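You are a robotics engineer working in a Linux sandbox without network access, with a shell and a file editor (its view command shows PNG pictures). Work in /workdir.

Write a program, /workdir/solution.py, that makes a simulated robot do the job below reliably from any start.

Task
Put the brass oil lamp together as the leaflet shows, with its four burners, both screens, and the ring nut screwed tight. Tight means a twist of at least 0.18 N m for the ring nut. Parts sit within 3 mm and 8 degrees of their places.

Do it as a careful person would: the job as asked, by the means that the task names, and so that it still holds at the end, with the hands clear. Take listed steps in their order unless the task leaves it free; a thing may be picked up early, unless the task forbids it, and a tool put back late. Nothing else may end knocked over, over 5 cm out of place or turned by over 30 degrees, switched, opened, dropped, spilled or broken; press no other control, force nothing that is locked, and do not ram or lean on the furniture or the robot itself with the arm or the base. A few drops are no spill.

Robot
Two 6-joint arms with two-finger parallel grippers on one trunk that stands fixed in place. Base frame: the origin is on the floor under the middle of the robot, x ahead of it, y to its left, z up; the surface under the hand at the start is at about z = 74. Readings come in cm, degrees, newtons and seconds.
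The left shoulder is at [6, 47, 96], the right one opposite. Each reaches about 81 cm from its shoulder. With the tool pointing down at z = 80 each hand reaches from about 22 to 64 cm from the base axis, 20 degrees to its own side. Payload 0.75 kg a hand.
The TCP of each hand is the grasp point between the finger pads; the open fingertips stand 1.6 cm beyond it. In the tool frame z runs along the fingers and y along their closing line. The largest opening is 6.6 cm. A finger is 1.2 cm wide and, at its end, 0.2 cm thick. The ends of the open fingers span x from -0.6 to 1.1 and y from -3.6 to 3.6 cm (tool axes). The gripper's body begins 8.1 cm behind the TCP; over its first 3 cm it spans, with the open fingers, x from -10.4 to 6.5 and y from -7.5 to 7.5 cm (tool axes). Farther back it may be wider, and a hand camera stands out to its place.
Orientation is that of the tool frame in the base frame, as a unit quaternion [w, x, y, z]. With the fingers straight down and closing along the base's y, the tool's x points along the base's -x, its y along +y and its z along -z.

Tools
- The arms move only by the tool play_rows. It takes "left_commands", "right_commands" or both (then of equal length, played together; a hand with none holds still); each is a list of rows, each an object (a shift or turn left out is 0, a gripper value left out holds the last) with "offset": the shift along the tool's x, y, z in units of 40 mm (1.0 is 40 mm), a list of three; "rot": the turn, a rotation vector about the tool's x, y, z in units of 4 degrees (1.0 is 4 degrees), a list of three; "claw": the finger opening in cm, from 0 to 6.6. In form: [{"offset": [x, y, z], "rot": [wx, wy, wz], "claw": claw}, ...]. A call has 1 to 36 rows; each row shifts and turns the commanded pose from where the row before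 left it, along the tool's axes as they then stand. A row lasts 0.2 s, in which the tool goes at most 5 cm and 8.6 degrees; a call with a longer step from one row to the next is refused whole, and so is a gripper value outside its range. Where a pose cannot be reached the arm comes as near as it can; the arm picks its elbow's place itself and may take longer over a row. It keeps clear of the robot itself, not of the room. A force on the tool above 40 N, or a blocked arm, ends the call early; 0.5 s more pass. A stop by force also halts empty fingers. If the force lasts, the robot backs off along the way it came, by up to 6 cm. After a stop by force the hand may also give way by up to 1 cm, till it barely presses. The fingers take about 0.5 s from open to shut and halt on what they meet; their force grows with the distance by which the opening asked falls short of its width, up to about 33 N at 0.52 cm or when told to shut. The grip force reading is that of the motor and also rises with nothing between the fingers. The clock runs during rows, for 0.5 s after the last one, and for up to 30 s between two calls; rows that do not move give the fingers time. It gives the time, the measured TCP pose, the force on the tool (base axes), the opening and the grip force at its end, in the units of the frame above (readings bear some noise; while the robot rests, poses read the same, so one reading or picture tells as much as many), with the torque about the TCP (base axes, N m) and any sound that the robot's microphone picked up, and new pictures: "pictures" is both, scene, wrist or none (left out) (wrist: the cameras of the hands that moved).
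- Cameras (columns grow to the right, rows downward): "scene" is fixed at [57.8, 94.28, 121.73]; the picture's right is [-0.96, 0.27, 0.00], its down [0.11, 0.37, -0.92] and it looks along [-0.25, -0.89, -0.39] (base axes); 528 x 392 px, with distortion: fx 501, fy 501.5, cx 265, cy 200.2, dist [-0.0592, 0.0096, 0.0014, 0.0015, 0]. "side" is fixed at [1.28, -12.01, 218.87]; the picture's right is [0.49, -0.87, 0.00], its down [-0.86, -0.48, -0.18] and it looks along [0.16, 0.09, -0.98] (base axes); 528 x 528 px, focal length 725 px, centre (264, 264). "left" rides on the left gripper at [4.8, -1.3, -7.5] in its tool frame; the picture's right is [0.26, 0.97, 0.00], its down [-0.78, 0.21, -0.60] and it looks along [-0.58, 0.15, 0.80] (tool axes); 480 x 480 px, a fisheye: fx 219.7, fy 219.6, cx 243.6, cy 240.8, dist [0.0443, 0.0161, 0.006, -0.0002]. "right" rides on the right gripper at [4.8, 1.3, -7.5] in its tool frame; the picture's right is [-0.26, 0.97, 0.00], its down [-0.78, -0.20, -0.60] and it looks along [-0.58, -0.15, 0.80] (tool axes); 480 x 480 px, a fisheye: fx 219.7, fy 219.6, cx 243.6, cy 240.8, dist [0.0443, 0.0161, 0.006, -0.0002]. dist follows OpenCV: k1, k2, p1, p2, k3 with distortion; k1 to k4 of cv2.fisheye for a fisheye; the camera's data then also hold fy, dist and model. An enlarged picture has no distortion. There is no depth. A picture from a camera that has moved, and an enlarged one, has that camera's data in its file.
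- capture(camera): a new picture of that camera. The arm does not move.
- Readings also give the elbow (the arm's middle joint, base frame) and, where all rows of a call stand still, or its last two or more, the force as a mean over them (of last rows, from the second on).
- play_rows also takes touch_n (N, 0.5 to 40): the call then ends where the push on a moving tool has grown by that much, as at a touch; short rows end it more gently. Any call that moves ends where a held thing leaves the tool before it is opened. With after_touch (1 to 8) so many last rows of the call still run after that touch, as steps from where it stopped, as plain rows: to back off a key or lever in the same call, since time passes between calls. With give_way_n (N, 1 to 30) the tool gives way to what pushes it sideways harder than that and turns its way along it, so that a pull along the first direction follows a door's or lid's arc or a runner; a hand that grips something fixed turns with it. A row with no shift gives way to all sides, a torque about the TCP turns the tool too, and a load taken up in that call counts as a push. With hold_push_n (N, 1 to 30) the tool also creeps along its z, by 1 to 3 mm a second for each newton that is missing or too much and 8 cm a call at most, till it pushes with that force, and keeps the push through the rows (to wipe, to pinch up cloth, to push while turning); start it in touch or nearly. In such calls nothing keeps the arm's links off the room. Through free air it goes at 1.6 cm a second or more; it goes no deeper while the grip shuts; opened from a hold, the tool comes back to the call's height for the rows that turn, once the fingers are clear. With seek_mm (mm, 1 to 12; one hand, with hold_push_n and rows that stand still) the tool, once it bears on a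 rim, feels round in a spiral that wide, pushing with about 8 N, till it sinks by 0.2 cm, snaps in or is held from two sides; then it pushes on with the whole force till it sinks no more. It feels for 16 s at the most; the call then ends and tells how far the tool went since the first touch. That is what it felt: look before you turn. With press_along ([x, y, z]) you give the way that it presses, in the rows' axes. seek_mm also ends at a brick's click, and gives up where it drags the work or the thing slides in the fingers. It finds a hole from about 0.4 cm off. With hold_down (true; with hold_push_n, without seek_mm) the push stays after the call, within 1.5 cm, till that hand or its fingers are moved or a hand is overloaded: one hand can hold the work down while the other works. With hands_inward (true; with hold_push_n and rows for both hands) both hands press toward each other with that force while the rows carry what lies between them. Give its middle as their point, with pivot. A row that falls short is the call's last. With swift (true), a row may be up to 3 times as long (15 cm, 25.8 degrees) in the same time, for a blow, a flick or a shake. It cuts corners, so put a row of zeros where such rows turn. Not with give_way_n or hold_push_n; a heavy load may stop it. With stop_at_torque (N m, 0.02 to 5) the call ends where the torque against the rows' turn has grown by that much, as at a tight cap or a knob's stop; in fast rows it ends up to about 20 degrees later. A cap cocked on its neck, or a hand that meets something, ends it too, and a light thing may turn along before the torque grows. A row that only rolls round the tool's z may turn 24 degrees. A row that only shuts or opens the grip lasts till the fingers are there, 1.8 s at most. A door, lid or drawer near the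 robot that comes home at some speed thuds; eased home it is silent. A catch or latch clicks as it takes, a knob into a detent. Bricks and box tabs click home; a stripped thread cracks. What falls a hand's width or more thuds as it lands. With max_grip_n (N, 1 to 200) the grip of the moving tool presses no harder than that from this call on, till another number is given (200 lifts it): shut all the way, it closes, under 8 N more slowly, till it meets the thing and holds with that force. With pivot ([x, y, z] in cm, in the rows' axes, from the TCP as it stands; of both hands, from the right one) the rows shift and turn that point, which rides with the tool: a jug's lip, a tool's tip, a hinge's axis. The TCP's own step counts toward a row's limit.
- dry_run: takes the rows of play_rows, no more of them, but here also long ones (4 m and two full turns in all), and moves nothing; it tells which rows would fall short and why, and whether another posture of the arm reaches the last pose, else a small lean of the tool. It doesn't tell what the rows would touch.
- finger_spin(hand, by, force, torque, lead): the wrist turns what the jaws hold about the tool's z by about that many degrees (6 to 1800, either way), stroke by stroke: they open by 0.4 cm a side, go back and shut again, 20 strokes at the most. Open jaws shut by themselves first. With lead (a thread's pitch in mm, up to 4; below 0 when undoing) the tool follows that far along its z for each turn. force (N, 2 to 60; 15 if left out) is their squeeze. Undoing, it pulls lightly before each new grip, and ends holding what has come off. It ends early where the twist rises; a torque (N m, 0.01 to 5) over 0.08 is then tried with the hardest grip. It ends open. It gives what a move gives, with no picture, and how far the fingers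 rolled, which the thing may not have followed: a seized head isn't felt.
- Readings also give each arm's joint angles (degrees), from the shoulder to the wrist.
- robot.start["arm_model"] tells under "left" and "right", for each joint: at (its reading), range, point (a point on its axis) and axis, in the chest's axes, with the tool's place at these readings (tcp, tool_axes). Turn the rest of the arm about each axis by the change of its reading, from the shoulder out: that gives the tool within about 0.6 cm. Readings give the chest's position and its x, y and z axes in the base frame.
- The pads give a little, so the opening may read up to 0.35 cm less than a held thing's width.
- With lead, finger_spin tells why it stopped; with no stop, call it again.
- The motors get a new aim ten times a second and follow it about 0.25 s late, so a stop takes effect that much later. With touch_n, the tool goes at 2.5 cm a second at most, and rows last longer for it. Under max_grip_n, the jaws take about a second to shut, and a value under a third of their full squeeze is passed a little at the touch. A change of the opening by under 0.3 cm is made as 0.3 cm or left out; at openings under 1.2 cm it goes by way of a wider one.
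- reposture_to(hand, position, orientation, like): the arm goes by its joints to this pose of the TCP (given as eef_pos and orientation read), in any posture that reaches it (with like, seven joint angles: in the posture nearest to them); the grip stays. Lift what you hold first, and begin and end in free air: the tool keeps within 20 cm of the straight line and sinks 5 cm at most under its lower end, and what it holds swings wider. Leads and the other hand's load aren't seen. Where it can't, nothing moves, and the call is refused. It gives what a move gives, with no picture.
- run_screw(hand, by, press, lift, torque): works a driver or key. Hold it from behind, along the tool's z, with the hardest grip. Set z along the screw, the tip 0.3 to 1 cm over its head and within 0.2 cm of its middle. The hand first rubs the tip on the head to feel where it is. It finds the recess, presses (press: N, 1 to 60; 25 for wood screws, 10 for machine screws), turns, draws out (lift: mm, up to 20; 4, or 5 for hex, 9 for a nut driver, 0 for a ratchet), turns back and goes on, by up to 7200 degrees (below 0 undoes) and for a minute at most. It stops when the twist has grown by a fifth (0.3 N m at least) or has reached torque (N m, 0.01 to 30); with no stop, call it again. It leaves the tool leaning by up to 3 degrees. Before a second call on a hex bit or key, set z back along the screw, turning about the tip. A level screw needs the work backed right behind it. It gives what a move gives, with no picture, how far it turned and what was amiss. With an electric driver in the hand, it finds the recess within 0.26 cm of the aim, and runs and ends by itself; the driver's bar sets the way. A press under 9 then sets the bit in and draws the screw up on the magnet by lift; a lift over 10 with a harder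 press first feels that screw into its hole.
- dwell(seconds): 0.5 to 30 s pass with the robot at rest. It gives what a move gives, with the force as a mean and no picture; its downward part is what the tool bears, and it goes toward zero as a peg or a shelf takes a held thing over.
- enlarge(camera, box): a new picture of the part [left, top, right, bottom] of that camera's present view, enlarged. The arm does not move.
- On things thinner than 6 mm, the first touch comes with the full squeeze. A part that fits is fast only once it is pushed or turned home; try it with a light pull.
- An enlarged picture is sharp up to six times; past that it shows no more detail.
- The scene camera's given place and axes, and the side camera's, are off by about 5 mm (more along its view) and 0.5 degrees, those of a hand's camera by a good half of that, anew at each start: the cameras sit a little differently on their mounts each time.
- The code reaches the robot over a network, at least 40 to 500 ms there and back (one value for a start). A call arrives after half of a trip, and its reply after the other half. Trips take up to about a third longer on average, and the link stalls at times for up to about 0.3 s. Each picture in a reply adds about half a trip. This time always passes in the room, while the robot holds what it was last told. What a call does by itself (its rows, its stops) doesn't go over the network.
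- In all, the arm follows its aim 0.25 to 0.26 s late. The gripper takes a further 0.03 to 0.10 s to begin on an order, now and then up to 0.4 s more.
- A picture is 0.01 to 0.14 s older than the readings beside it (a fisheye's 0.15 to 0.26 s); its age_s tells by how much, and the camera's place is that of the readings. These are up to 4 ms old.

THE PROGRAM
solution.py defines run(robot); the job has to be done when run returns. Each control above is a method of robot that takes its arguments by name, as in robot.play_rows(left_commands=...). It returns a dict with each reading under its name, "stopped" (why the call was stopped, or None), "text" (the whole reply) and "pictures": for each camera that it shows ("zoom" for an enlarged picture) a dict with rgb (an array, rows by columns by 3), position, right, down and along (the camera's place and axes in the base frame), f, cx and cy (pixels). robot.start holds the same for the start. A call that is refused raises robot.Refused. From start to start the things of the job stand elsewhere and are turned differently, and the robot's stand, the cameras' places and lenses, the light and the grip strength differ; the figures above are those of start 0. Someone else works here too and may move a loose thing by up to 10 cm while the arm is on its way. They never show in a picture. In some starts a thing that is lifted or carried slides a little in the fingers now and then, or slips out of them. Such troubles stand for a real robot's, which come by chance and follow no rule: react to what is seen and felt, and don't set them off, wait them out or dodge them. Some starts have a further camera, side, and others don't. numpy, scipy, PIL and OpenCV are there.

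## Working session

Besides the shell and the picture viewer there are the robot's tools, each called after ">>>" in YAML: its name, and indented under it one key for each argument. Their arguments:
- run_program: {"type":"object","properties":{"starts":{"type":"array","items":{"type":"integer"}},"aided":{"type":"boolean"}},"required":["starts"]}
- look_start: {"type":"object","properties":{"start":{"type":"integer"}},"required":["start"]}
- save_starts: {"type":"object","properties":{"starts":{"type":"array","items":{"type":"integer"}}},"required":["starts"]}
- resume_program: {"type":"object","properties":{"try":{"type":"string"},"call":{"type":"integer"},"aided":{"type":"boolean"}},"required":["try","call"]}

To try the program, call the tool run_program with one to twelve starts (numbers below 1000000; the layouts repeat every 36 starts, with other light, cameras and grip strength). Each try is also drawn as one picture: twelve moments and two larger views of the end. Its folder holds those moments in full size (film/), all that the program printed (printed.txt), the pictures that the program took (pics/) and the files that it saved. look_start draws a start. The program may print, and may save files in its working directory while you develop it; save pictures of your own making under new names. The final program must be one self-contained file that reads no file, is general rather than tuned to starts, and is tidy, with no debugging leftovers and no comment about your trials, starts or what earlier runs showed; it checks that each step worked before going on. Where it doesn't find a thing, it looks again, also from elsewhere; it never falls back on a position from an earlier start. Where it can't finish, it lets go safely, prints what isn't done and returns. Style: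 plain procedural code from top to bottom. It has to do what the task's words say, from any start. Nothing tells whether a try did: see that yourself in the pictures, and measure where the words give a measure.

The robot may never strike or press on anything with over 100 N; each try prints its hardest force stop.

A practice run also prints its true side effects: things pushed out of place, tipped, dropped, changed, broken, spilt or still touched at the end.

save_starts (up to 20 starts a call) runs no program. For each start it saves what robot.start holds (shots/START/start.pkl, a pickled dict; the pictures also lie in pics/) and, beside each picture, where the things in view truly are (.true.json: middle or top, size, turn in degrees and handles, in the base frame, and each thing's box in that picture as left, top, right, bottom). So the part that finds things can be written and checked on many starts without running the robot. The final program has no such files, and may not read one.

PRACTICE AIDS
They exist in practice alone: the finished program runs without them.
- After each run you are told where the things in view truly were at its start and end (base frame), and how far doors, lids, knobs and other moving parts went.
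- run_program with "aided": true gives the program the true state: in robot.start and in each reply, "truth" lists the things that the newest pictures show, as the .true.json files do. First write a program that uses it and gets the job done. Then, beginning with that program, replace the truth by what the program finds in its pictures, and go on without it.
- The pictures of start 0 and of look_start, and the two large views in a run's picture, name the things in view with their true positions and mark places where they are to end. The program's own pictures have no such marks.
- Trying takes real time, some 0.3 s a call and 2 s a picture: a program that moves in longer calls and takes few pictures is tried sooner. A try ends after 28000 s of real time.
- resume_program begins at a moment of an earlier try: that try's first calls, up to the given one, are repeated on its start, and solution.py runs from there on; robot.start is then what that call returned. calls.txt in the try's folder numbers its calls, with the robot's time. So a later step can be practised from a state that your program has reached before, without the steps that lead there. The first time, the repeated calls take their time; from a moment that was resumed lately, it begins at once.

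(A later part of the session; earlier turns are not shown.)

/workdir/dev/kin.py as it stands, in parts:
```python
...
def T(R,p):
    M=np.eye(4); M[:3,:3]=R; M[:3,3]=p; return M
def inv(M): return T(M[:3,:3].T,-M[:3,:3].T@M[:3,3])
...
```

View /workdir/dev/g.png

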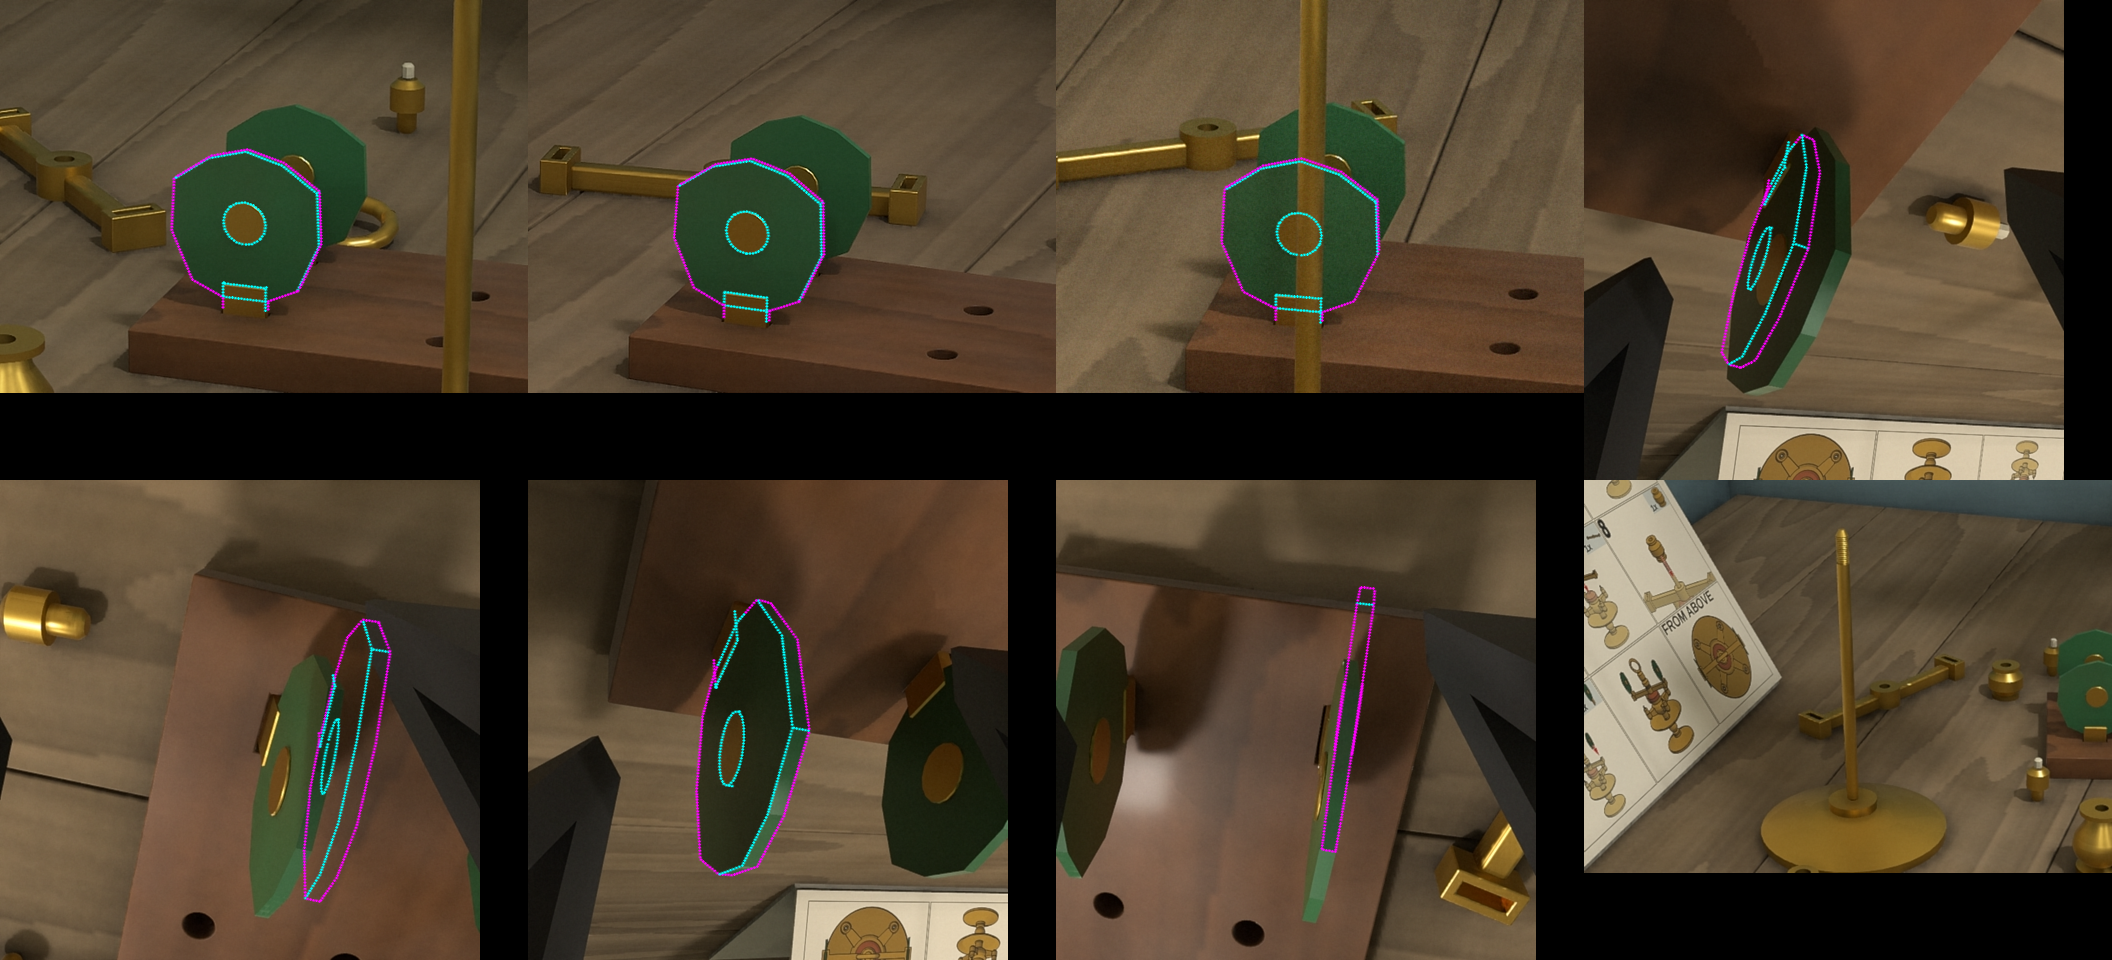

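```bash
mkdir -p /workdir/src; cd /workdir/src; cat > a_geometry.py <<'E'
"""Puts the brass oil lamp together with two arms and their hand cameras.

Lengths are in cm and angles in radians unless degrees are named. Poses are 4 x 4 matrices.
One Kalman filter holds the arms' joint offsets, the camera mounts and the pose of every part;
it is fed by fitting the parts' outlines to the edges in enlarged pictures.
"""
import cv2
import numpy as np
from scipy.spatial.transform import Rotation

TABLE = 74.0
HANDS = ("left", "right")
OTHER = {"left": "right", "right": "left"}
OPEN = 6.6


class Trouble(Exception):
    """A step did not work out."""


# ---------------------------------------------------------------- poses

def rot_x(a):
    return np.array([[1, 0, 0], [0, np.cos(a), -np.sin(a)], [0, np.sin(a), np.cos(a)]])


def rot_y(a):
    return np.array([[np.cos(a), 0, np.sin(a)], [0, 1, 0], [-np.sin(a), 0, np.cos(a)]])


def rot_z(a):
    return np.array([[np.cos(a), -np.sin(a), 0], [np.sin(a), np.cos(a), 0], [0, 0, 1]])


def rotation(vector):
    return cv2.Rodrigues(np.array(vector, float))[0]


def rotation_vector(matrix):
    return Rotation.from_matrix(matrix).as_rotvec()


def frame(position=(0, 0, 0), axes=np.eye(3)):
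    pose = np.eye(4)
    pose[:3, :3], pose[:3, 3] = axes, position
    return pose


def inverse(pose):
    return frame(-pose[:3, :3].T @ pose[:3, 3], pose[:3, :3].T)


def apply(pose, points):
    return np.asarray(points) @ pose[:3, :3].T + pose[:3, 3]


def nudged(pose, twist):
    """The pose shifted by twist[:3] and turned about its own origin by twist[3:]."""
    return frame(pose[:3, 3] + twist[:3], rotation(twist[3:]) @ pose[:3, :3])


def difference(to, start):
    return np.r_[to[:3, 3] - start[:3, 3], rotation_vector(to[:3, :3] @ start[:3, :3].T)]


def raised(pose, height):
    return frame(pose[:3, 3] + (0, 0, height), pose[:3, :3])


def turned(degrees):
    return frame(axes=rot_z(np.radians(degrees)))


def pointing(azimuth, tilt):
    """Tool axes that lean by tilt degrees from straight down toward the azimuth, the jaws level."""
    return rot_z(np.radians(azimuth)) @ rot_y(np.pi - np.radians(tilt))


def unit(vectors):
    return vectors / (np.linalg.norm(vectors, axis=-1, keepdims=True) + 1e-12)


def length(vector):
    return float(np.linalg.norm(vector))


# ---------------------------------------------------------------- arms

SHOULDER = {"left": np.array([6.0, 47, 96]), "right": np.array([6.0, -47, 96])}
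UPPER_ARM, FOREARM, WRIST_TO_TCP, ELBOW_BEND = 30.59, 30.0, 19.97, np.radians(11.31)
LOWEST = np.radians([-150, -100, 20, -150, 12, -171])
HIGHEST = np.radians([150, 69.3, 170, 150, 123, 171])


def arm_frames(hand, q):
    """The frames of the six joints, and last that of the tool."""
    waist = rot_z(q[0])
    elbow = SHOULDER[hand] + waist @ rot_y(q[1] + ELBOW_BEND)[:, 2] * UPPER_ARM
    forearm = waist @ rot_y(q[1] + q[2])
    wrist = elbow + forearm[:, 2] * FOREARM
    rolled = forearm @ rot_z(q[3])
    tool = rolled @ rot_y(q[4]) @ rot_z(q[5])
    points = np.array([SHOULDER[hand], SHOULDER[hand], elbow, elbow, wrist, wrist])
    axes = np.array([waist[:, 2], waist[:, 1], waist[:, 1], forearm[:, 2], rolled[:, 1], tool[:, 2]])
    return points, axes, frame(wrist + tool[:, 2] * WRIST_TO_TCP, tool)


def forward(hand, q):
    return arm_frames(hand, q)[2]


def solve_joints(hand, tool):
    """Joint angles for a tool pose, or None if the wrist is too far away."""
    wrist = tool[:3, 3] - tool[:3, 2] * WRIST_TO_TCP - SHOULDER[hand]
    reach = length(wrist)
    if not 5 < reach < UPPER_ARM + FOREARM:
        return None
    waist = np.arctan2(wrist[1], wrist[0])
    at_shoulder = np.arccos((UPPER_ARM ** 2 + reach ** 2 - FOREARM ** 2) / (2 * UPPER_ARM * reach))
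    at_elbow = np.arccos((UPPER_ARM ** 2 + FOREARM ** 2 - reach ** 2) / (2 * UPPER_ARM * FOREARM))
    shoulder = np.arctan2(np.hypot(wrist[0], wrist[1]), wrist[2]) - at_shoulder - ELBOW_BEND
    elbow = np.pi - at_elbow + ELBOW_BEND
    rest = (rot_z(waist) @ rot_y(shoulder + elbow)).T @ tool[:3, :3]
    return np.array([waist, shoulder, elbow, np.arctan2(rest[1, 2], rest[0, 2]),
                     np.arccos(np.clip(rest[2, 2], -1, 1)), np.arctan2(rest[2, 1], -rest[2, 0])])


# ---------------------------------------------------------------- shapes

def lathe(profile, sides=32, at=(0, 0, 0)):
    angles = np.arange(sides) * 2 * np.pi / sides
    return np.array([np.c_[r * np.cos(angles), r * np.sin(angles), np.full(sides, z)] for r, z in profile]) + at


def bored(profile, sides=32):
    """A turned part with the hole for the lamp's rod."""
    return lathe([(0.44, 1), (0.44, 0), *profile, (0.44, profile[-1][1]), (0.44, 1)], sides)


def prism(sections):
    """Rectangles (x0, x1, y0, y1) stacked at heights z."""
    return np.array([[(x1, y1, z), (x0, y1, z), (x0, y0, z), (x1, y0, z)] for x0, x1, y0, y1, z in sections], float)


def block(x0, x1, y0, y1, z0, z1):
    x, y = (x0 + x1) / 2, (y0 + y1) / 2
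    return prism([(x, x, y, y, z0), (x0, x1, y0, y1, z0), (x0, x1, y0, y1, z1), (x, x, y, y, z1)])


def beam(sections):
    """A bar along x with sections (x, half width, bottom, top)."""
    return np.array([[(x, w, low), (x, w, high), (x, -w, high), (x, -w, low)] for x, w, low, high in sections], float)


def copies(solids, count):
    return [solid @ rot_z(2 * np.pi * k / count).T for k in range(count) for solid in solids]


def mesh(*solids):
    """Quads, edges and surface points of solids that are given as stacked rings."""
    vertices, faces, edges, beside = [], [], [], []
    for rings in solids:
        count, n = rings.shape[:2]
        first_vertex, first_face = len(vertices), len(faces)
        closed = np.allclose(rings[0], rings[-1])
        vertices += list(rings.reshape(-1, 3))
        for i in range(count - 1):
            for j in range(n):
                a, b, face = first_vertex + i * n + j, first_vertex + i * n + (j + 1) % n, first_face + i * n + j
                faces.append((a, b, b + n, a + n))
                edges.append((a, a + n))
                beside.append((face, first_face + i * n + (j - 1) % n))
                if i or closed:
                    edges.append((a, b))
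                    beside.append((face, first_face + (i - 1) % (count - 1) * n + j))
    vertices, faces, edges, beside = map(np.array, (vertices, faces, edges, beside))
    quads = vertices[faces]
    areas = np.cross(quads[:, 2] - quads[:, 0], quads[:, 3] - quads[:, 1]) / 2
    normals, sizes = unit(areas), np.cumsum(np.linalg.norm(areas, axis=1))
    chosen = quads[np.searchsorted(sizes, np.linspace(0, sizes[-1], 402)[1:-1])]
    s, t = (np.arange(400)[:, None] * k % 1 for k in (0.755, 0.570))
    cloud = (chosen[:, 0] * (1 - s) + chosen[:, 1] * s) * (1 - t) + (chosen[:, 3] * (1 - s) + chosen[:, 2] * s) * t
    middle = (vertices.max(0) + vertices.min(0)) / 2
    return {"vertices": vertices, "faces": faces, "edges": edges, "beside": beside, "normals": normals,
            "centres": quads.mean(1), "sharp": (normals[beside[:, 0]] * normals[beside[:, 1]]).sum(1) < 0.7,
            "cloud": cloud, "middle": middle, "radius": np.linalg.norm(vertices - middle, axis=1).max()}


ROD_TOP, SOCKET_RADIUS, SLOT_RADIUS = 21.1, 6.2, 7.5
SCREEN_HALF = [(0.8, 1.65), (2.0, 2.2), (2.8, 4.0), (2.7, 6.0), (1.4, 6.95)]
SCREEN_RIM = np.array(SCREEN_HALF + [(0, 7.3)] + [(-y, z) for y, z in SCREEN_HALF[::-1]])
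SHAPES = {
    "foot": mesh(lathe([(0, 0), (6.2, 0), (6.2, 0.55), (1.6, 1.75), (1.6, 2.4), (0.39, 2.4)], 48),
                 lathe([(0.39, 2.4), (0.39, 8), (0.39, 14), (0.39, 20.65), (0.19, ROD_TOP), (0, ROD_TOP)], 16)),
    "stem": mesh(bored([(1.5, 0), (1.5, 0.39), (1.05, 0.75), (1.58, 1.29), (1.79, 1.84), (1.65, 2.6),
                        (0.83, 3.84), (1.39, 4.2), (1.39, 4.5)])),
    "dish": mesh(bored([(2, 0), (7.59, 0.7), (7.59, 0.92), (1.4, 0.7), (1.4, 2.4)], 48)),
    "font": mesh(bored([(1.6, 0), (2.79, 0.66), (3.3, 2.05), (2.88, 2.92), (2.2, 3.3), (2.2, 4.2)]),
                 *copies([lathe([(0, 1.78), (0.95, 1.78), (0.95, 3.1), (0.5, 3.1), (0.5, 2), (0, 2)], 20,
                                (SOCKET_RADIUS, 0, 0)),
                          beam([(2.4, 0.95, 0.77, 2.68), (5.45, 0.7, 1.61, 2.81)])], 4)),
    "lid": mesh(bored([(2.4, 0), (2.4, 0.8), (2.2, 1.14), (1.56, 1.56), (0.8, 1.75), (0.5, 1.8)])),
    "bracket": mesh(bored([(1.2, 0), (1.2, 1.5)]),
                    *copies([prism([(-a, a, -b, b, z) for a, b, z in [(0, 0, 0), (0.58, 1.18, 0), (0.58, 1.18, 1.41),
                                    (0.26, 0.86, 1.41), (0.26, 0.86, 0.3), (0, 0, 0.3)]]) + (SLOT_RADIUS, 0, 0),
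                             beam([(1.1, 0.45, 0.05, 0.98), (6.92, 0.45, 0.05, 0.98)])], 2)),
    "spacer": mesh(bored([(1.1, 0), (1.1, 0.29), (0.9, 0.58), (1.39, 0.9), (1.39, 1.8), (0.9, 2.12),
                          (1.1, 2.41), (1.1, 2.7)])),
    "nut": mesh(lathe([(0, 1), (0.38, 1), (0.38, 0.2), (0.59, 0), (1.2, 0), (1.2, 1.5), (0.58, 2.08), (0, 2.08)], 12),
                lathe([(1.77 + 0.345 * np.cos(a), 0.345 * np.sin(a)) for a in np.linspace(0, 2 * np.pi, 13)], 28)
                @ rot_x(np.pi / 2).T + (0, 0, 3.9)),
    "burner": mesh(lathe([(0, 0), (0.29, 0), (0.46, 0.2), (0.46, 1.1), (0.8, 1.1), (0.8, 2.2), (0.32, 2.58),
                          (0.27, 2.58), (0.27, 3.1), (0.19, 3.2), (0, 3.2)], 24)),
    "screen": mesh(np.array([np.c_[np.full(11, x), (SCREEN_RIM - (0, 4.5)) * k + (0, 4.5)]
                             for x, k in [(-0.15, 0), (-0.15, 1), (0.15, 1), (0.15, 0)]]),
                   block(-0.19, 0.19, -0.8, 0.8, 0, 2.2),
                   lathe([(0, -0.2), (0.8, -0.2), (0.8, 0.2), (0, 0.2)], 16) @ rot_y(np.pi / 2).T + (0, 0, 4.6)),
    "holder": mesh(block(-5.75, 5.75, -9.25, 9.25, 0, 1.7)),
    "leaflet": mesh(prism([(x, x + 0.3, -21, 21, z) for x, z in [(0, 0), (6, 8.8), (12, 17.6), (18, 26.5)]])),
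}
COLOURS = {"lid": "copper", "screen": "screen", "holder": "wood", "leaflet": "paper", "fingers": "dark"}

# A finger as sections (x0, x1, inner face, outer face, z) in the tool frame, and the rest of the hand as boxes.
FINGER = [(-2.4, 2.2, 0.8, 3.1, -8.1), (-2.8, 3.3, 0.75, 3.1, -6.1), (-2.6, 3.2, 0.68, 3.0, -5.2),
          (-2.13, 2.0, 0.56, 2.67, -4.0), (-0.11, 0.89, -0.01, 0.17, 1.6), (0.39, 0.39, 0.08, 0.08, 1.6)]
HAND_BOXES = [(-2.2, 2.2, -7.5, 7.5, -11, -8.1), (2, 6.5, -2.6, 2.6, -10, -7.2), (-10.6, -2, -2.5, 2.5, -15, -9.8),
              (-3.3, 3.3, -3.3, 3.3, -23, -11)]


def fingers(width, sections):
    one = prism([(x0, x1, width / 2 + y0, width / 2 + y1, z) for x0, x1, y0, y1, z in sections])
    return [one, (one * (1, -1, 1))[:, ::-1]]


def kind(name):
    return name.split()[0]
E
cat > b_filter.py <<'E'


# ---------------------------------------------------------------- what is known, and how well

NODES = {}   # name -> parent, pose in the parent's frame, and the six places it has in COVARIANCE
ARMS = {}    # hand -> readings, joint offsets and the pose last commanded
COVARIANCE = np.zeros((6 * 30, 6 * 30))
STRAY = np.r_[[0.12] * 3, np.radians([0.2] * 3)]   # what joint offsets leave unexplained of a tool's pose


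def spread(x, y, z, about_x, about_y, about_z):
    return np.r_[x, y, z, np.radians([about_x, about_y, about_z])]


def pose_of(name):
    if name is None:
        return np.eye(4)
    node = NODES[name]
    if kind(name) == "joints":
        arm = ARMS[name.split()[1]]
        return forward(name.split()[1], arm["joints"] + arm["offsets"])
    return pose_of(node["parent"]) @ node["pose"]


def put(name, parent, pose, deviation):
    """Believe a thing to be at a pose in the room, tied to a parent, with deviations in the parent's axes."""
    used = {node["index"].start for other, node in NODES.items() if other != name}
    first = next(i for i in range(0, len(COVARIANCE), 6) if i not in used)
    index = slice(first, first + 6)
    NODES[name] = {"parent": parent, "pose": inverse(pose_of(parent)) @ pose, "index": index}
    COVARIANCE[index, :] = COVARIANCE[:, index] = 0
    loosen(name, deviation)


def loosen(name, deviation):
    index = NODES[name]["index"]
    COVARIANCE[index, index] += np.diag(np.square(deviation))


def sensitivity(name, point):
    """How the filter's unknowns shift and turn a point that rides with the node."""
    matrix = np.zeros((6, len(COVARIANCE)))
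    while name is not None:
        node = NODES[name]
        if kind(name) == "joints":
            arm = ARMS[name.split()[1]]
            points, axes, _ = arm_frames(name.split()[1], arm["joints"] + arm["offsets"])
            matrix[:, node["index"]] = np.c_[np.cross(axes, point - points), axes].T
        else:
            axes = pose_of(node["parent"])[:3, :3]
            lever = np.cross(axes.T, point - pose_of(name)[:3, 3]).T
            matrix[:, node["index"]] = np.block([[axes, lever], [np.zeros((3, 3)), axes]])
        name = node["parent"]
    return matrix


def believe(fit):
    """Take a fit into the filter."""
    cross = COVARIANCE @ fit["sensitivity"].T
    gain = np.linalg.inv(np.eye(6) + fit["information"] @ fit["sensitivity"] @ cross)
    change = cross @ gain @ fit["pull"]
    COVARIANCE[:] -= cross @ gain @ fit["information"] @ cross.T
    COVARIANCE[:] = (COVARIANCE + COVARIANCE.T) / 2
    for name, node in NODES.items():
        if kind(name) == "joints":
            ARMS[name.split()[1]]["offsets"] += change[node["index"]]
        else:
            node["pose"] = nudged(node["pose"], change[node["index"]])


def read_tool(reply, hand):
    w, x, y, z = reply[hand + "_orientation"]
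    return frame(reply[hand + "_eef_pos"], Rotation.from_quat([x, y, z, w]).as_matrix())


def note(reply):
    """Take over the readings. The farther an arm has moved, the less its last stray still holds."""
    for hand, arm in ARMS.items():
        joints = solve_joints(hand, read_tool(reply, hand))
        moved = np.abs(joints - arm["joints"]) @ (1, 1, 1, 0.4, 0.4, 0.2)
        kept = np.exp(-moved / 1.5 - min(10 * moved, 0.04))
        node = NODES[hand]
        node["pose"] = nudged(np.eye(4), kept * difference(node["pose"], np.eye(4)))
        COVARIANCE[node["index"], :] *= kept
        COVARIANCE[:, node["index"]] *= kept
        loosen(hand, STRAY * np.sqrt(1 - kept ** 2))
        arm.update(joints=joints, width=reply[hand + "_gripper_width"], torque=np.array(reply[hand + "_torque"]))
    return reply


def camera_pose(picture):
    left, _, right = np.linalg.svd(np.c_[picture["right"], picture["down"], picture["along"]])
    return frame(picture["position"], left @ right)


def begin(robot):
    NODES.clear()
    ARMS.clear()
    for hand in HANDS:
        tool, picture = read_tool(robot.start, hand), robot.start["pictures"][hand]
        ARMS[hand] = {"joints": solve_joints(hand, tool), "offsets": np.zeros(6), "command": tool, "lens": picture,
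                      "sense": np.zeros(6), "lag": np.array([-FRICTION, FRICTION])}
        put("joints " + hand, None, np.eye(4), np.radians([1.2, 1.2, 1.2, 2.5, 2.5, 3]))
        put(hand, "joints " + hand, tool, STRAY)
        put("camera " + hand, hand, camera_pose(picture), spread(0.3, 0.3, 0.3, 0.3, 0.3, 0.3))
    note(robot.start)


def things():
    return [name for name in NODES if kind(name) in SHAPES]


def held(hand):
    return next((name for name in things() if NODES[name]["parent"] == hand), None)
E
cat > c_vision.py <<'E'


# ---------------------------------------------------------------- pictures

def fisheye_radius(picture, angle):
    return angle * np.polyval([*picture["dist"][::-1], 1], angle ** 2)


def pixels(picture, points):
    """Where points given in the camera's frame show in the picture."""
    x, y, z = np.atleast_2d(points).T
    if picture.get("model") == "fisheye":
        radius = np.hypot(x, y) + 1e-12
        scale = fisheye_radius(picture, np.arctan2(radius, z)) / radius
    else:
        scale = 1 / np.maximum(z, 1e-2)
    return np.c_[picture["cx"] - 0.5 + picture["f"] * x * scale,
                 picture["cy"] - 0.5 + picture.get("fy", picture["f"]) * y * scale]


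def rays(picture, places):
    """The directions, in the camera's frame, that places in the picture look along."""
    flat = (np.atleast_2d(places) + 0.5 - (picture["cx"], picture["cy"])) / picture["f"]
    if picture.get("model") != "fisheye":
        return unit(np.c_[flat, np.ones(len(flat))])
    angles = np.linspace(0, 1.5, 300)
    angle = np.interp(np.linalg.norm(flat, axis=1), fisheye_radius(picture, angles), angles)
    return np.c_[unit(flat) * np.sin(angle)[:, None], np.cos(angle)]


def inside(picture, places, border=3):
    return ((places > border) & (places < np.array(picture["rgb"].shape[1::-1]) - 1 - border)).all(1)


def step(value, softness):
    return 0.5 + 0.5 * np.tanh(value / softness / 2)


def prepared(picture, hand):
    """The picture with a soft mask for each material."""
    smooth = cv2.GaussianBlur(picture["rgb"].astype(np.float32), (0, 0), 0.8)
    red, green, blue = np.moveaxis(smooth, 2, 0)
    yellow, ruddy = np.log(((red + green) / 2 + 4) / (blue + 4)), np.log((red + 4) / (green + 4))
    brass = step(yellow - 1.7 * ruddy - 0.36, 0.04) * step(ruddy + 0.04, 0.02) * step(yellow - 0.45, 0.04)
    shine = step(red - 238, 5) * step(green - 205, 8)
    leaf = step(-ruddy - 0.08, 0.02) * step(yellow - 0.05, 0.03)
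    return {**picture, "hand": hand, "smooth": smooth, "brass": np.maximum(brass, shine), "green": leaf,
            "screen": np.maximum(leaf, brass),
            "copper": step(ruddy - 0.47, 0.03) * (1 - brass), "wood": step(ruddy - 0.29, 0.02) * (1 - brass),
            "paper": step(blue - 105, 8) * step(yellow - 0.02, 0.02) * step(0.3 - yellow, 0.02),
            "dark": step(0.25 - yellow, 0.04) * step(85 - green, 8) * (1 - leaf),
            "table": step(yellow - 0.24, 0.03) * step(ruddy - 0.05, 0.02) * step(0.3 - ruddy, 0.02) * (1 - brass)}


def wide_picture(robot, hand):
    return prepared(robot.capture(camera=hand)["pictures"][hand], hand)


def close_picture(robot, hand, points, margin):
    """An enlarged picture of points in the room and the margin round them, or None if they are out of view."""
    lens, seen = ARMS[hand]["lens"], apply(inverse(pose_of("camera " + hand)), np.atleast_2d(points))
    seen = seen[unit(seen)[:, 2] > 0.55]
    if not len(seen):
        return None
    places = pixels(lens, seen)
    low, high = places.min(0), places.max(0)
    half = int(np.clip((high - low).max() / 2 + margin * lens["f"] / length(seen.mean(0)), 40, 170))
    u, v = np.clip((low + high) / 2, half, np.array(lens["rgb"].shape[1::-1]) - half).astype(int).tolist()
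    reply = robot.enlarge(camera=hand, box=[u - half, v - half, u + half, v + half])
    return prepared(reply["pictures"]["zoom"], hand)


# ---------------------------------------------------------------- fitting shapes to pictures

def facing(shape, eye):
    return ((eye - shape["centres"]) * shape["normals"]).sum(1) > 0


def covered(shape, pose, points, gap=0.12):
    """Which points, in the camera's frame, lie more than a gap behind the shape at that pose."""
    result = np.zeros(len(points), bool)
    directions, middle = unit(points), apply(pose, shape["middle"])
    near = np.nonzero(np.linalg.norm(np.cross(directions, middle), axis=1) < shape["radius"])[0]
    if not len(near):
        return result
    front = facing(shape, inverse(pose)[:3, 3])
    quads, normals = apply(pose, shape["vertices"])[shape["faces"][front]], shape["normals"][front] @ pose[:3, :3].T
    sides = np.cross(np.roll(quads, -1, 1), quads).reshape(-1, 3).astype(np.float32)
    face, ray = np.nonzero((sides @ directions[near].T.astype(np.float32) >= -1e-6).reshape(-1, 4, len(near)).all(1))
    ray = near[ray]
    depth = (normals[face] * quads[face, 0]).sum(1) / np.minimum((normals[face] * directions[ray]).sum(1), -1e-9)
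    result[ray[(depth > 0) & (depth < np.linalg.norm(points[ray], axis=1) - gap)]] = True
    return result


def in_view(picture, without=()):
    """Shape, pose in the camera's frame and colour of all that may hide something from a picture's camera."""
    view, hand = inverse(pose_of("camera " + picture["hand"])), picture["hand"]
    bodies = [(SHAPES[kind(name)], view @ pose_of(name), COLOURS.get(kind(name), "brass"))
              for name in things() if name not in without and name != "leaflet"]
    other = fingers(ARMS[OTHER[hand]]["width"], FINGER) + [block(*box) for box in HAND_BOXES]
    return bodies + [(mesh(*fingers(ARMS[hand]["width"], FINGER)), view @ pose_of(hand), "dark"),
                     (mesh(*other), view @ pose_of(OTHER[hand]), "dark")]


def outline(picture, shape, pose, colour, bodies):
    """Points on the shape's visible edges, the way each edge faces, and whether it stands out from the rest."""
    front = facing(shape, inverse(pose)[:3, 3])[shape["beside"]]
    rim = front[:, 0] != front[:, 1]
    chosen = np.nonzero(rim | (front[:, 0] & shape["sharp"]))[0]
    ends = apply(pose, shape["vertices"])[shape["edges"][chosen]]
    spans = np.linalg.norm(np.cross(unit(ends[:, 0]), unit(ends[:, 1])), axis=1) * picture["f"]
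    marks = np.r_[0, np.cumsum(spans)]
    along = np.arange(1, marks[-1], 3.0)
    edge = np.searchsorted(marks, along) - 1
    points = ends[edge, 0] + (ends[edge, 1] - ends[edge, 0]) * ((along - marks[edge]) / spans[edge])[:, None]
    kept = np.nonzero(inside(picture, pixels(picture, points)))[0]
    kept = kept[::1 + len(kept) // 500]
    edge, points = edge[kept], points[kept]
    outward = unit(np.cross(points, ends[edge, 1] - ends[edge, 0]))
    faces = shape["normals"][shape["beside"][chosen[edge]]].sum(1) @ pose[:3, :3].T
    outward *= np.sign((outward * faces).sum(1))[:, None]
    aside = outward * np.linalg.norm(points, axis=1, keepdims=True) * 4 / picture["f"]
    hidden = covered(shape, pose, points)
    alone = rim[chosen[edge]] & ~covered(shape, pose, points + aside, -99)
    for body, place, material in bodies:
        hidden |= covered(body, place, np.r_[points + aside, points - aside], 0.05).reshape(2, -1).any(0)
        if material == colour:
            alone &= ~covered(body, place, points + aside, -99)
    normals = unit(pixels(picture, points + aside / 100) - pixels(picture, points))
    return apply(inverse(pose), points[~hidden]), normals[~hidden], alone[~hidden]


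def nearest_edges(picture, places, normals, alone, colour, blur):
    """How far along each normal the picture's edge lies, and how much that can be trusted."""
    reach = int(3 * blur + 3)
    steps = np.arange(-reach - 3, reach + 4)
    u, v = ((places[:, k, None] + normals[:, k, None] * steps).astype(np.float32) for k in (0, 1))
    colours, mask = (cv2.remap(picture[layer], u, v, cv2.INTER_LINEAR, borderMode=cv2.BORDER_REPLICATE)
                     for layer in ("smooth", colour))
    red, green, blue = np.moveaxis(colours[:, 4:-2] - colours[:, 2:-4], 2, 0)
    slope = np.sqrt((red + green + blue) ** 2 / 9 + 3 * ((red + green) / 2 - blue) ** 2 + 3 * (red - green) ** 2)
    before, here, after = slope[:, :-2], slope[:, 1:-1], slope[:, 2:]
    offsets = steps[4:-4] + np.clip(0.5 * (before - after) / np.minimum(before - 2 * here + after, -1e-6), -0.5, 0.5)
    within, beyond = mask[:, 1:-7], mask[:, 7:-1]
    likely = np.where(alone[:, None], (0.15 + 0.85 * within) * (1 - 0.7 * beyond),
                      0.5 * (0.15 + 0.85 * np.maximum(within, beyond)))
    weights = (likely * (here >= before) * (here > after) * here ** 2 / (here ** 2 + 144)
               * np.exp(-0.5 * (offsets / blur) ** 2))
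    total = weights.sum(1)
    return (weights * offsets).sum(1) / (total + 1e-9), total / (total + 0.15)


def silhouette(picture, shape, pose, shrink=1):
    canvas = np.zeros(np.array(picture["rgb"].shape[:2]) // shrink, np.uint8)
    vertices = apply(pose, shape["vertices"])
    faces = shape["faces"][facing(shape, inverse(pose)[:3, 3])]
    places = np.clip((pixels(picture, vertices) + 0.5) / shrink - 0.5, -2000, 2000)
    for quad in np.round(places * 8).astype(np.int32)[faces[(vertices[faces, 2] > 0.3).all(1)]]:
        cv2.fillConvexPoly(canvas, quad, 1, shift=3)
    return canvas


def evidence(picture, colour, bodies, depth):
    """A small map: 1 for the colour, -1 for other colours, 0 where something known explains or hides it."""
    size = tuple(np.array(picture["rgb"].shape[1::-1]) // 3)
    result = cv2.resize(2 * picture[colour] - 1, size, interpolation=cv2.INTER_AREA)
    for shape, pose, material in bodies:
        if material == colour or material != "wood" and length(apply(pose, shape["middle"])) < depth + 5:
            result[silhouette(picture, shape, pose, 3) > 0] = 0
    return result


def best_shift(picture, signs, shape, pose, reach):
    """The shift in pixels, up to reach, that lays the shape best on a map of evidence, and how well it lies."""
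    body = silhouette(picture, shape, pose, 3).astype(np.float32)
    ring = cv2.dilate(body, np.ones((5, 5), np.uint8)) - body
    if body.sum() < 4 or ring.sum() < 4:
        return np.zeros(2), 0.0
    reach = int(reach / 3) + 1
    scores = cv2.matchTemplate(np.pad(signs, reach), body / body.sum() - ring / ring.sum(), cv2.TM_CCORR) / 2
    v, u = np.unravel_index(scores.argmax(), scores.shape)
    return 3.0 * (np.array([u, v]) - reach), float(scores.max())


def fit(picture, name, shape=None):
    """Fit a thing's outline to a picture, starting from what the filter believes. None if too little shows."""
    camera, bodies = "camera " + picture["hand"], in_view(picture, [name])
    colour = COLOURS.get(kind(name), "brass")
    if shape is None:
        shape = SHAPES[kind(name)]
    else:
        colour, bodies = "dark", []
    view, origin = inverse(pose_of(camera)), pose_of(name)[:3, 3]
    start = view @ pose_of(name)
    matrix = np.kron(np.eye(2), view[:3, :3]) @ (sensitivity(name, origin) - sensitivity(camera, origin))
    prior, twist, blur = matrix @ COVARIANCE @ matrix.T, np.zeros(6), None
    for round_ in range(14):
        pose = nudged(start, twist)
        if round_ in (0, 1, 4, 8, 12):
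            local, normals, alone = outline(picture, shape, pose, colour, bodies)
            if len(local) < 15:
                return None
        points = apply(pose, local)
        places = pixels(picture, points)
        slopes = np.stack([((pixels(picture, points + e) - places) * normals).sum(1) for e in np.eye(3) * 1e-3], 1) * 1e3
        slopes = np.c_[slopes, np.cross(points - pose[:3, 3], slopes)]
        if blur is None:
            doubt = np.sqrt(np.percentile(((slopes @ prior) * slopes).sum(1), 85))
            blur, shift = np.clip(doubt, 3, 9), np.zeros(2)
            if doubt > 5:
                signs = evidence(picture, colour, bodies, length(points.mean(0)))
                shift = best_shift(picture, signs, shape, pose, min(3.5 * doubt, 180))[0]
            offsets, trust = normals @ shift, np.ones(len(places))
        else:
            offsets, trust = nearest_edges(picture, places, normals, alone, colour, blur)
            blur = max(1.5, blur * 0.82)
        noise = (0.7 * blur / 1.5) ** 2 + (0.012 * picture["f"] / points[:, 2]) ** 2
        weights = trust / noise * min(0.2, 25 / len(places))
        information = slopes.T @ (slopes * weights[:, None])
        pull = slopes.T @ (weights * (offsets + slopes @ twist))
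        push = np.linalg.solve(np.eye(6) + information @ prior, pull)
        twist = prior @ push
    u, v = np.clip(places - 3 * normals, 0, np.array(picture["rgb"].shape[1::-1]) - 1).round().astype(int).T
    return {"sensitivity": matrix, "information": information, "pull": pull, "places": places,
            "edges": float(np.average(trust, weights=0.3 + alone)), "filled": float(picture[colour][v, u].mean()),
            "surprise": float(np.sqrt(max(push @ twist, 0)))}


def sound(result):
    return result is not None and result["edges"] > 0.5 and result["filled"] > 0.55 and result["surprise"] < 7


def observe(picture, name):
    """Refine a thing's pose from a picture. True if it is where it was thought to be, None if it doesn't show."""
    result = None if picture is None else fit(picture, name)
    if sound(result):
        believe(result)
    return None if result is None else sound(result)


def doubt_about(name, hand):
    """How far off a thing may be from where a hand's camera expects it."""
    point = pose_of(name)[:3, 3]
    matrix = (sensitivity(name, point) - sensitivity("camera " + hand, point))[:3]
    return float(np.sqrt(np.linalg.eigvalsh(matrix @ COVARIANCE @ matrix.T)[-1]))


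def look(robot, hand, name):
    points = apply(pose_of(name), SHAPES[kind(name)]["cloud"])
    return observe(close_picture(robot, hand, points, 0.6 + 2.5 * doubt_about(name, hand)), name)


def showing(hand, name):
    """The share of a thing that a hand's camera has in clear view."""
    picture = {"hand": hand}
    points = apply(inverse(pose_of("camera " + hand)) @ pose_of(name), SHAPES[kind(name)]["cloud"][::8])
    clear = unit(points)[:, 2] > 0.6
    for shape, pose, _ in in_view(picture, [name]):
        clear &= ~covered(shape, pose, points)
    return clear.mean()
E
```

```text
(no output)
```

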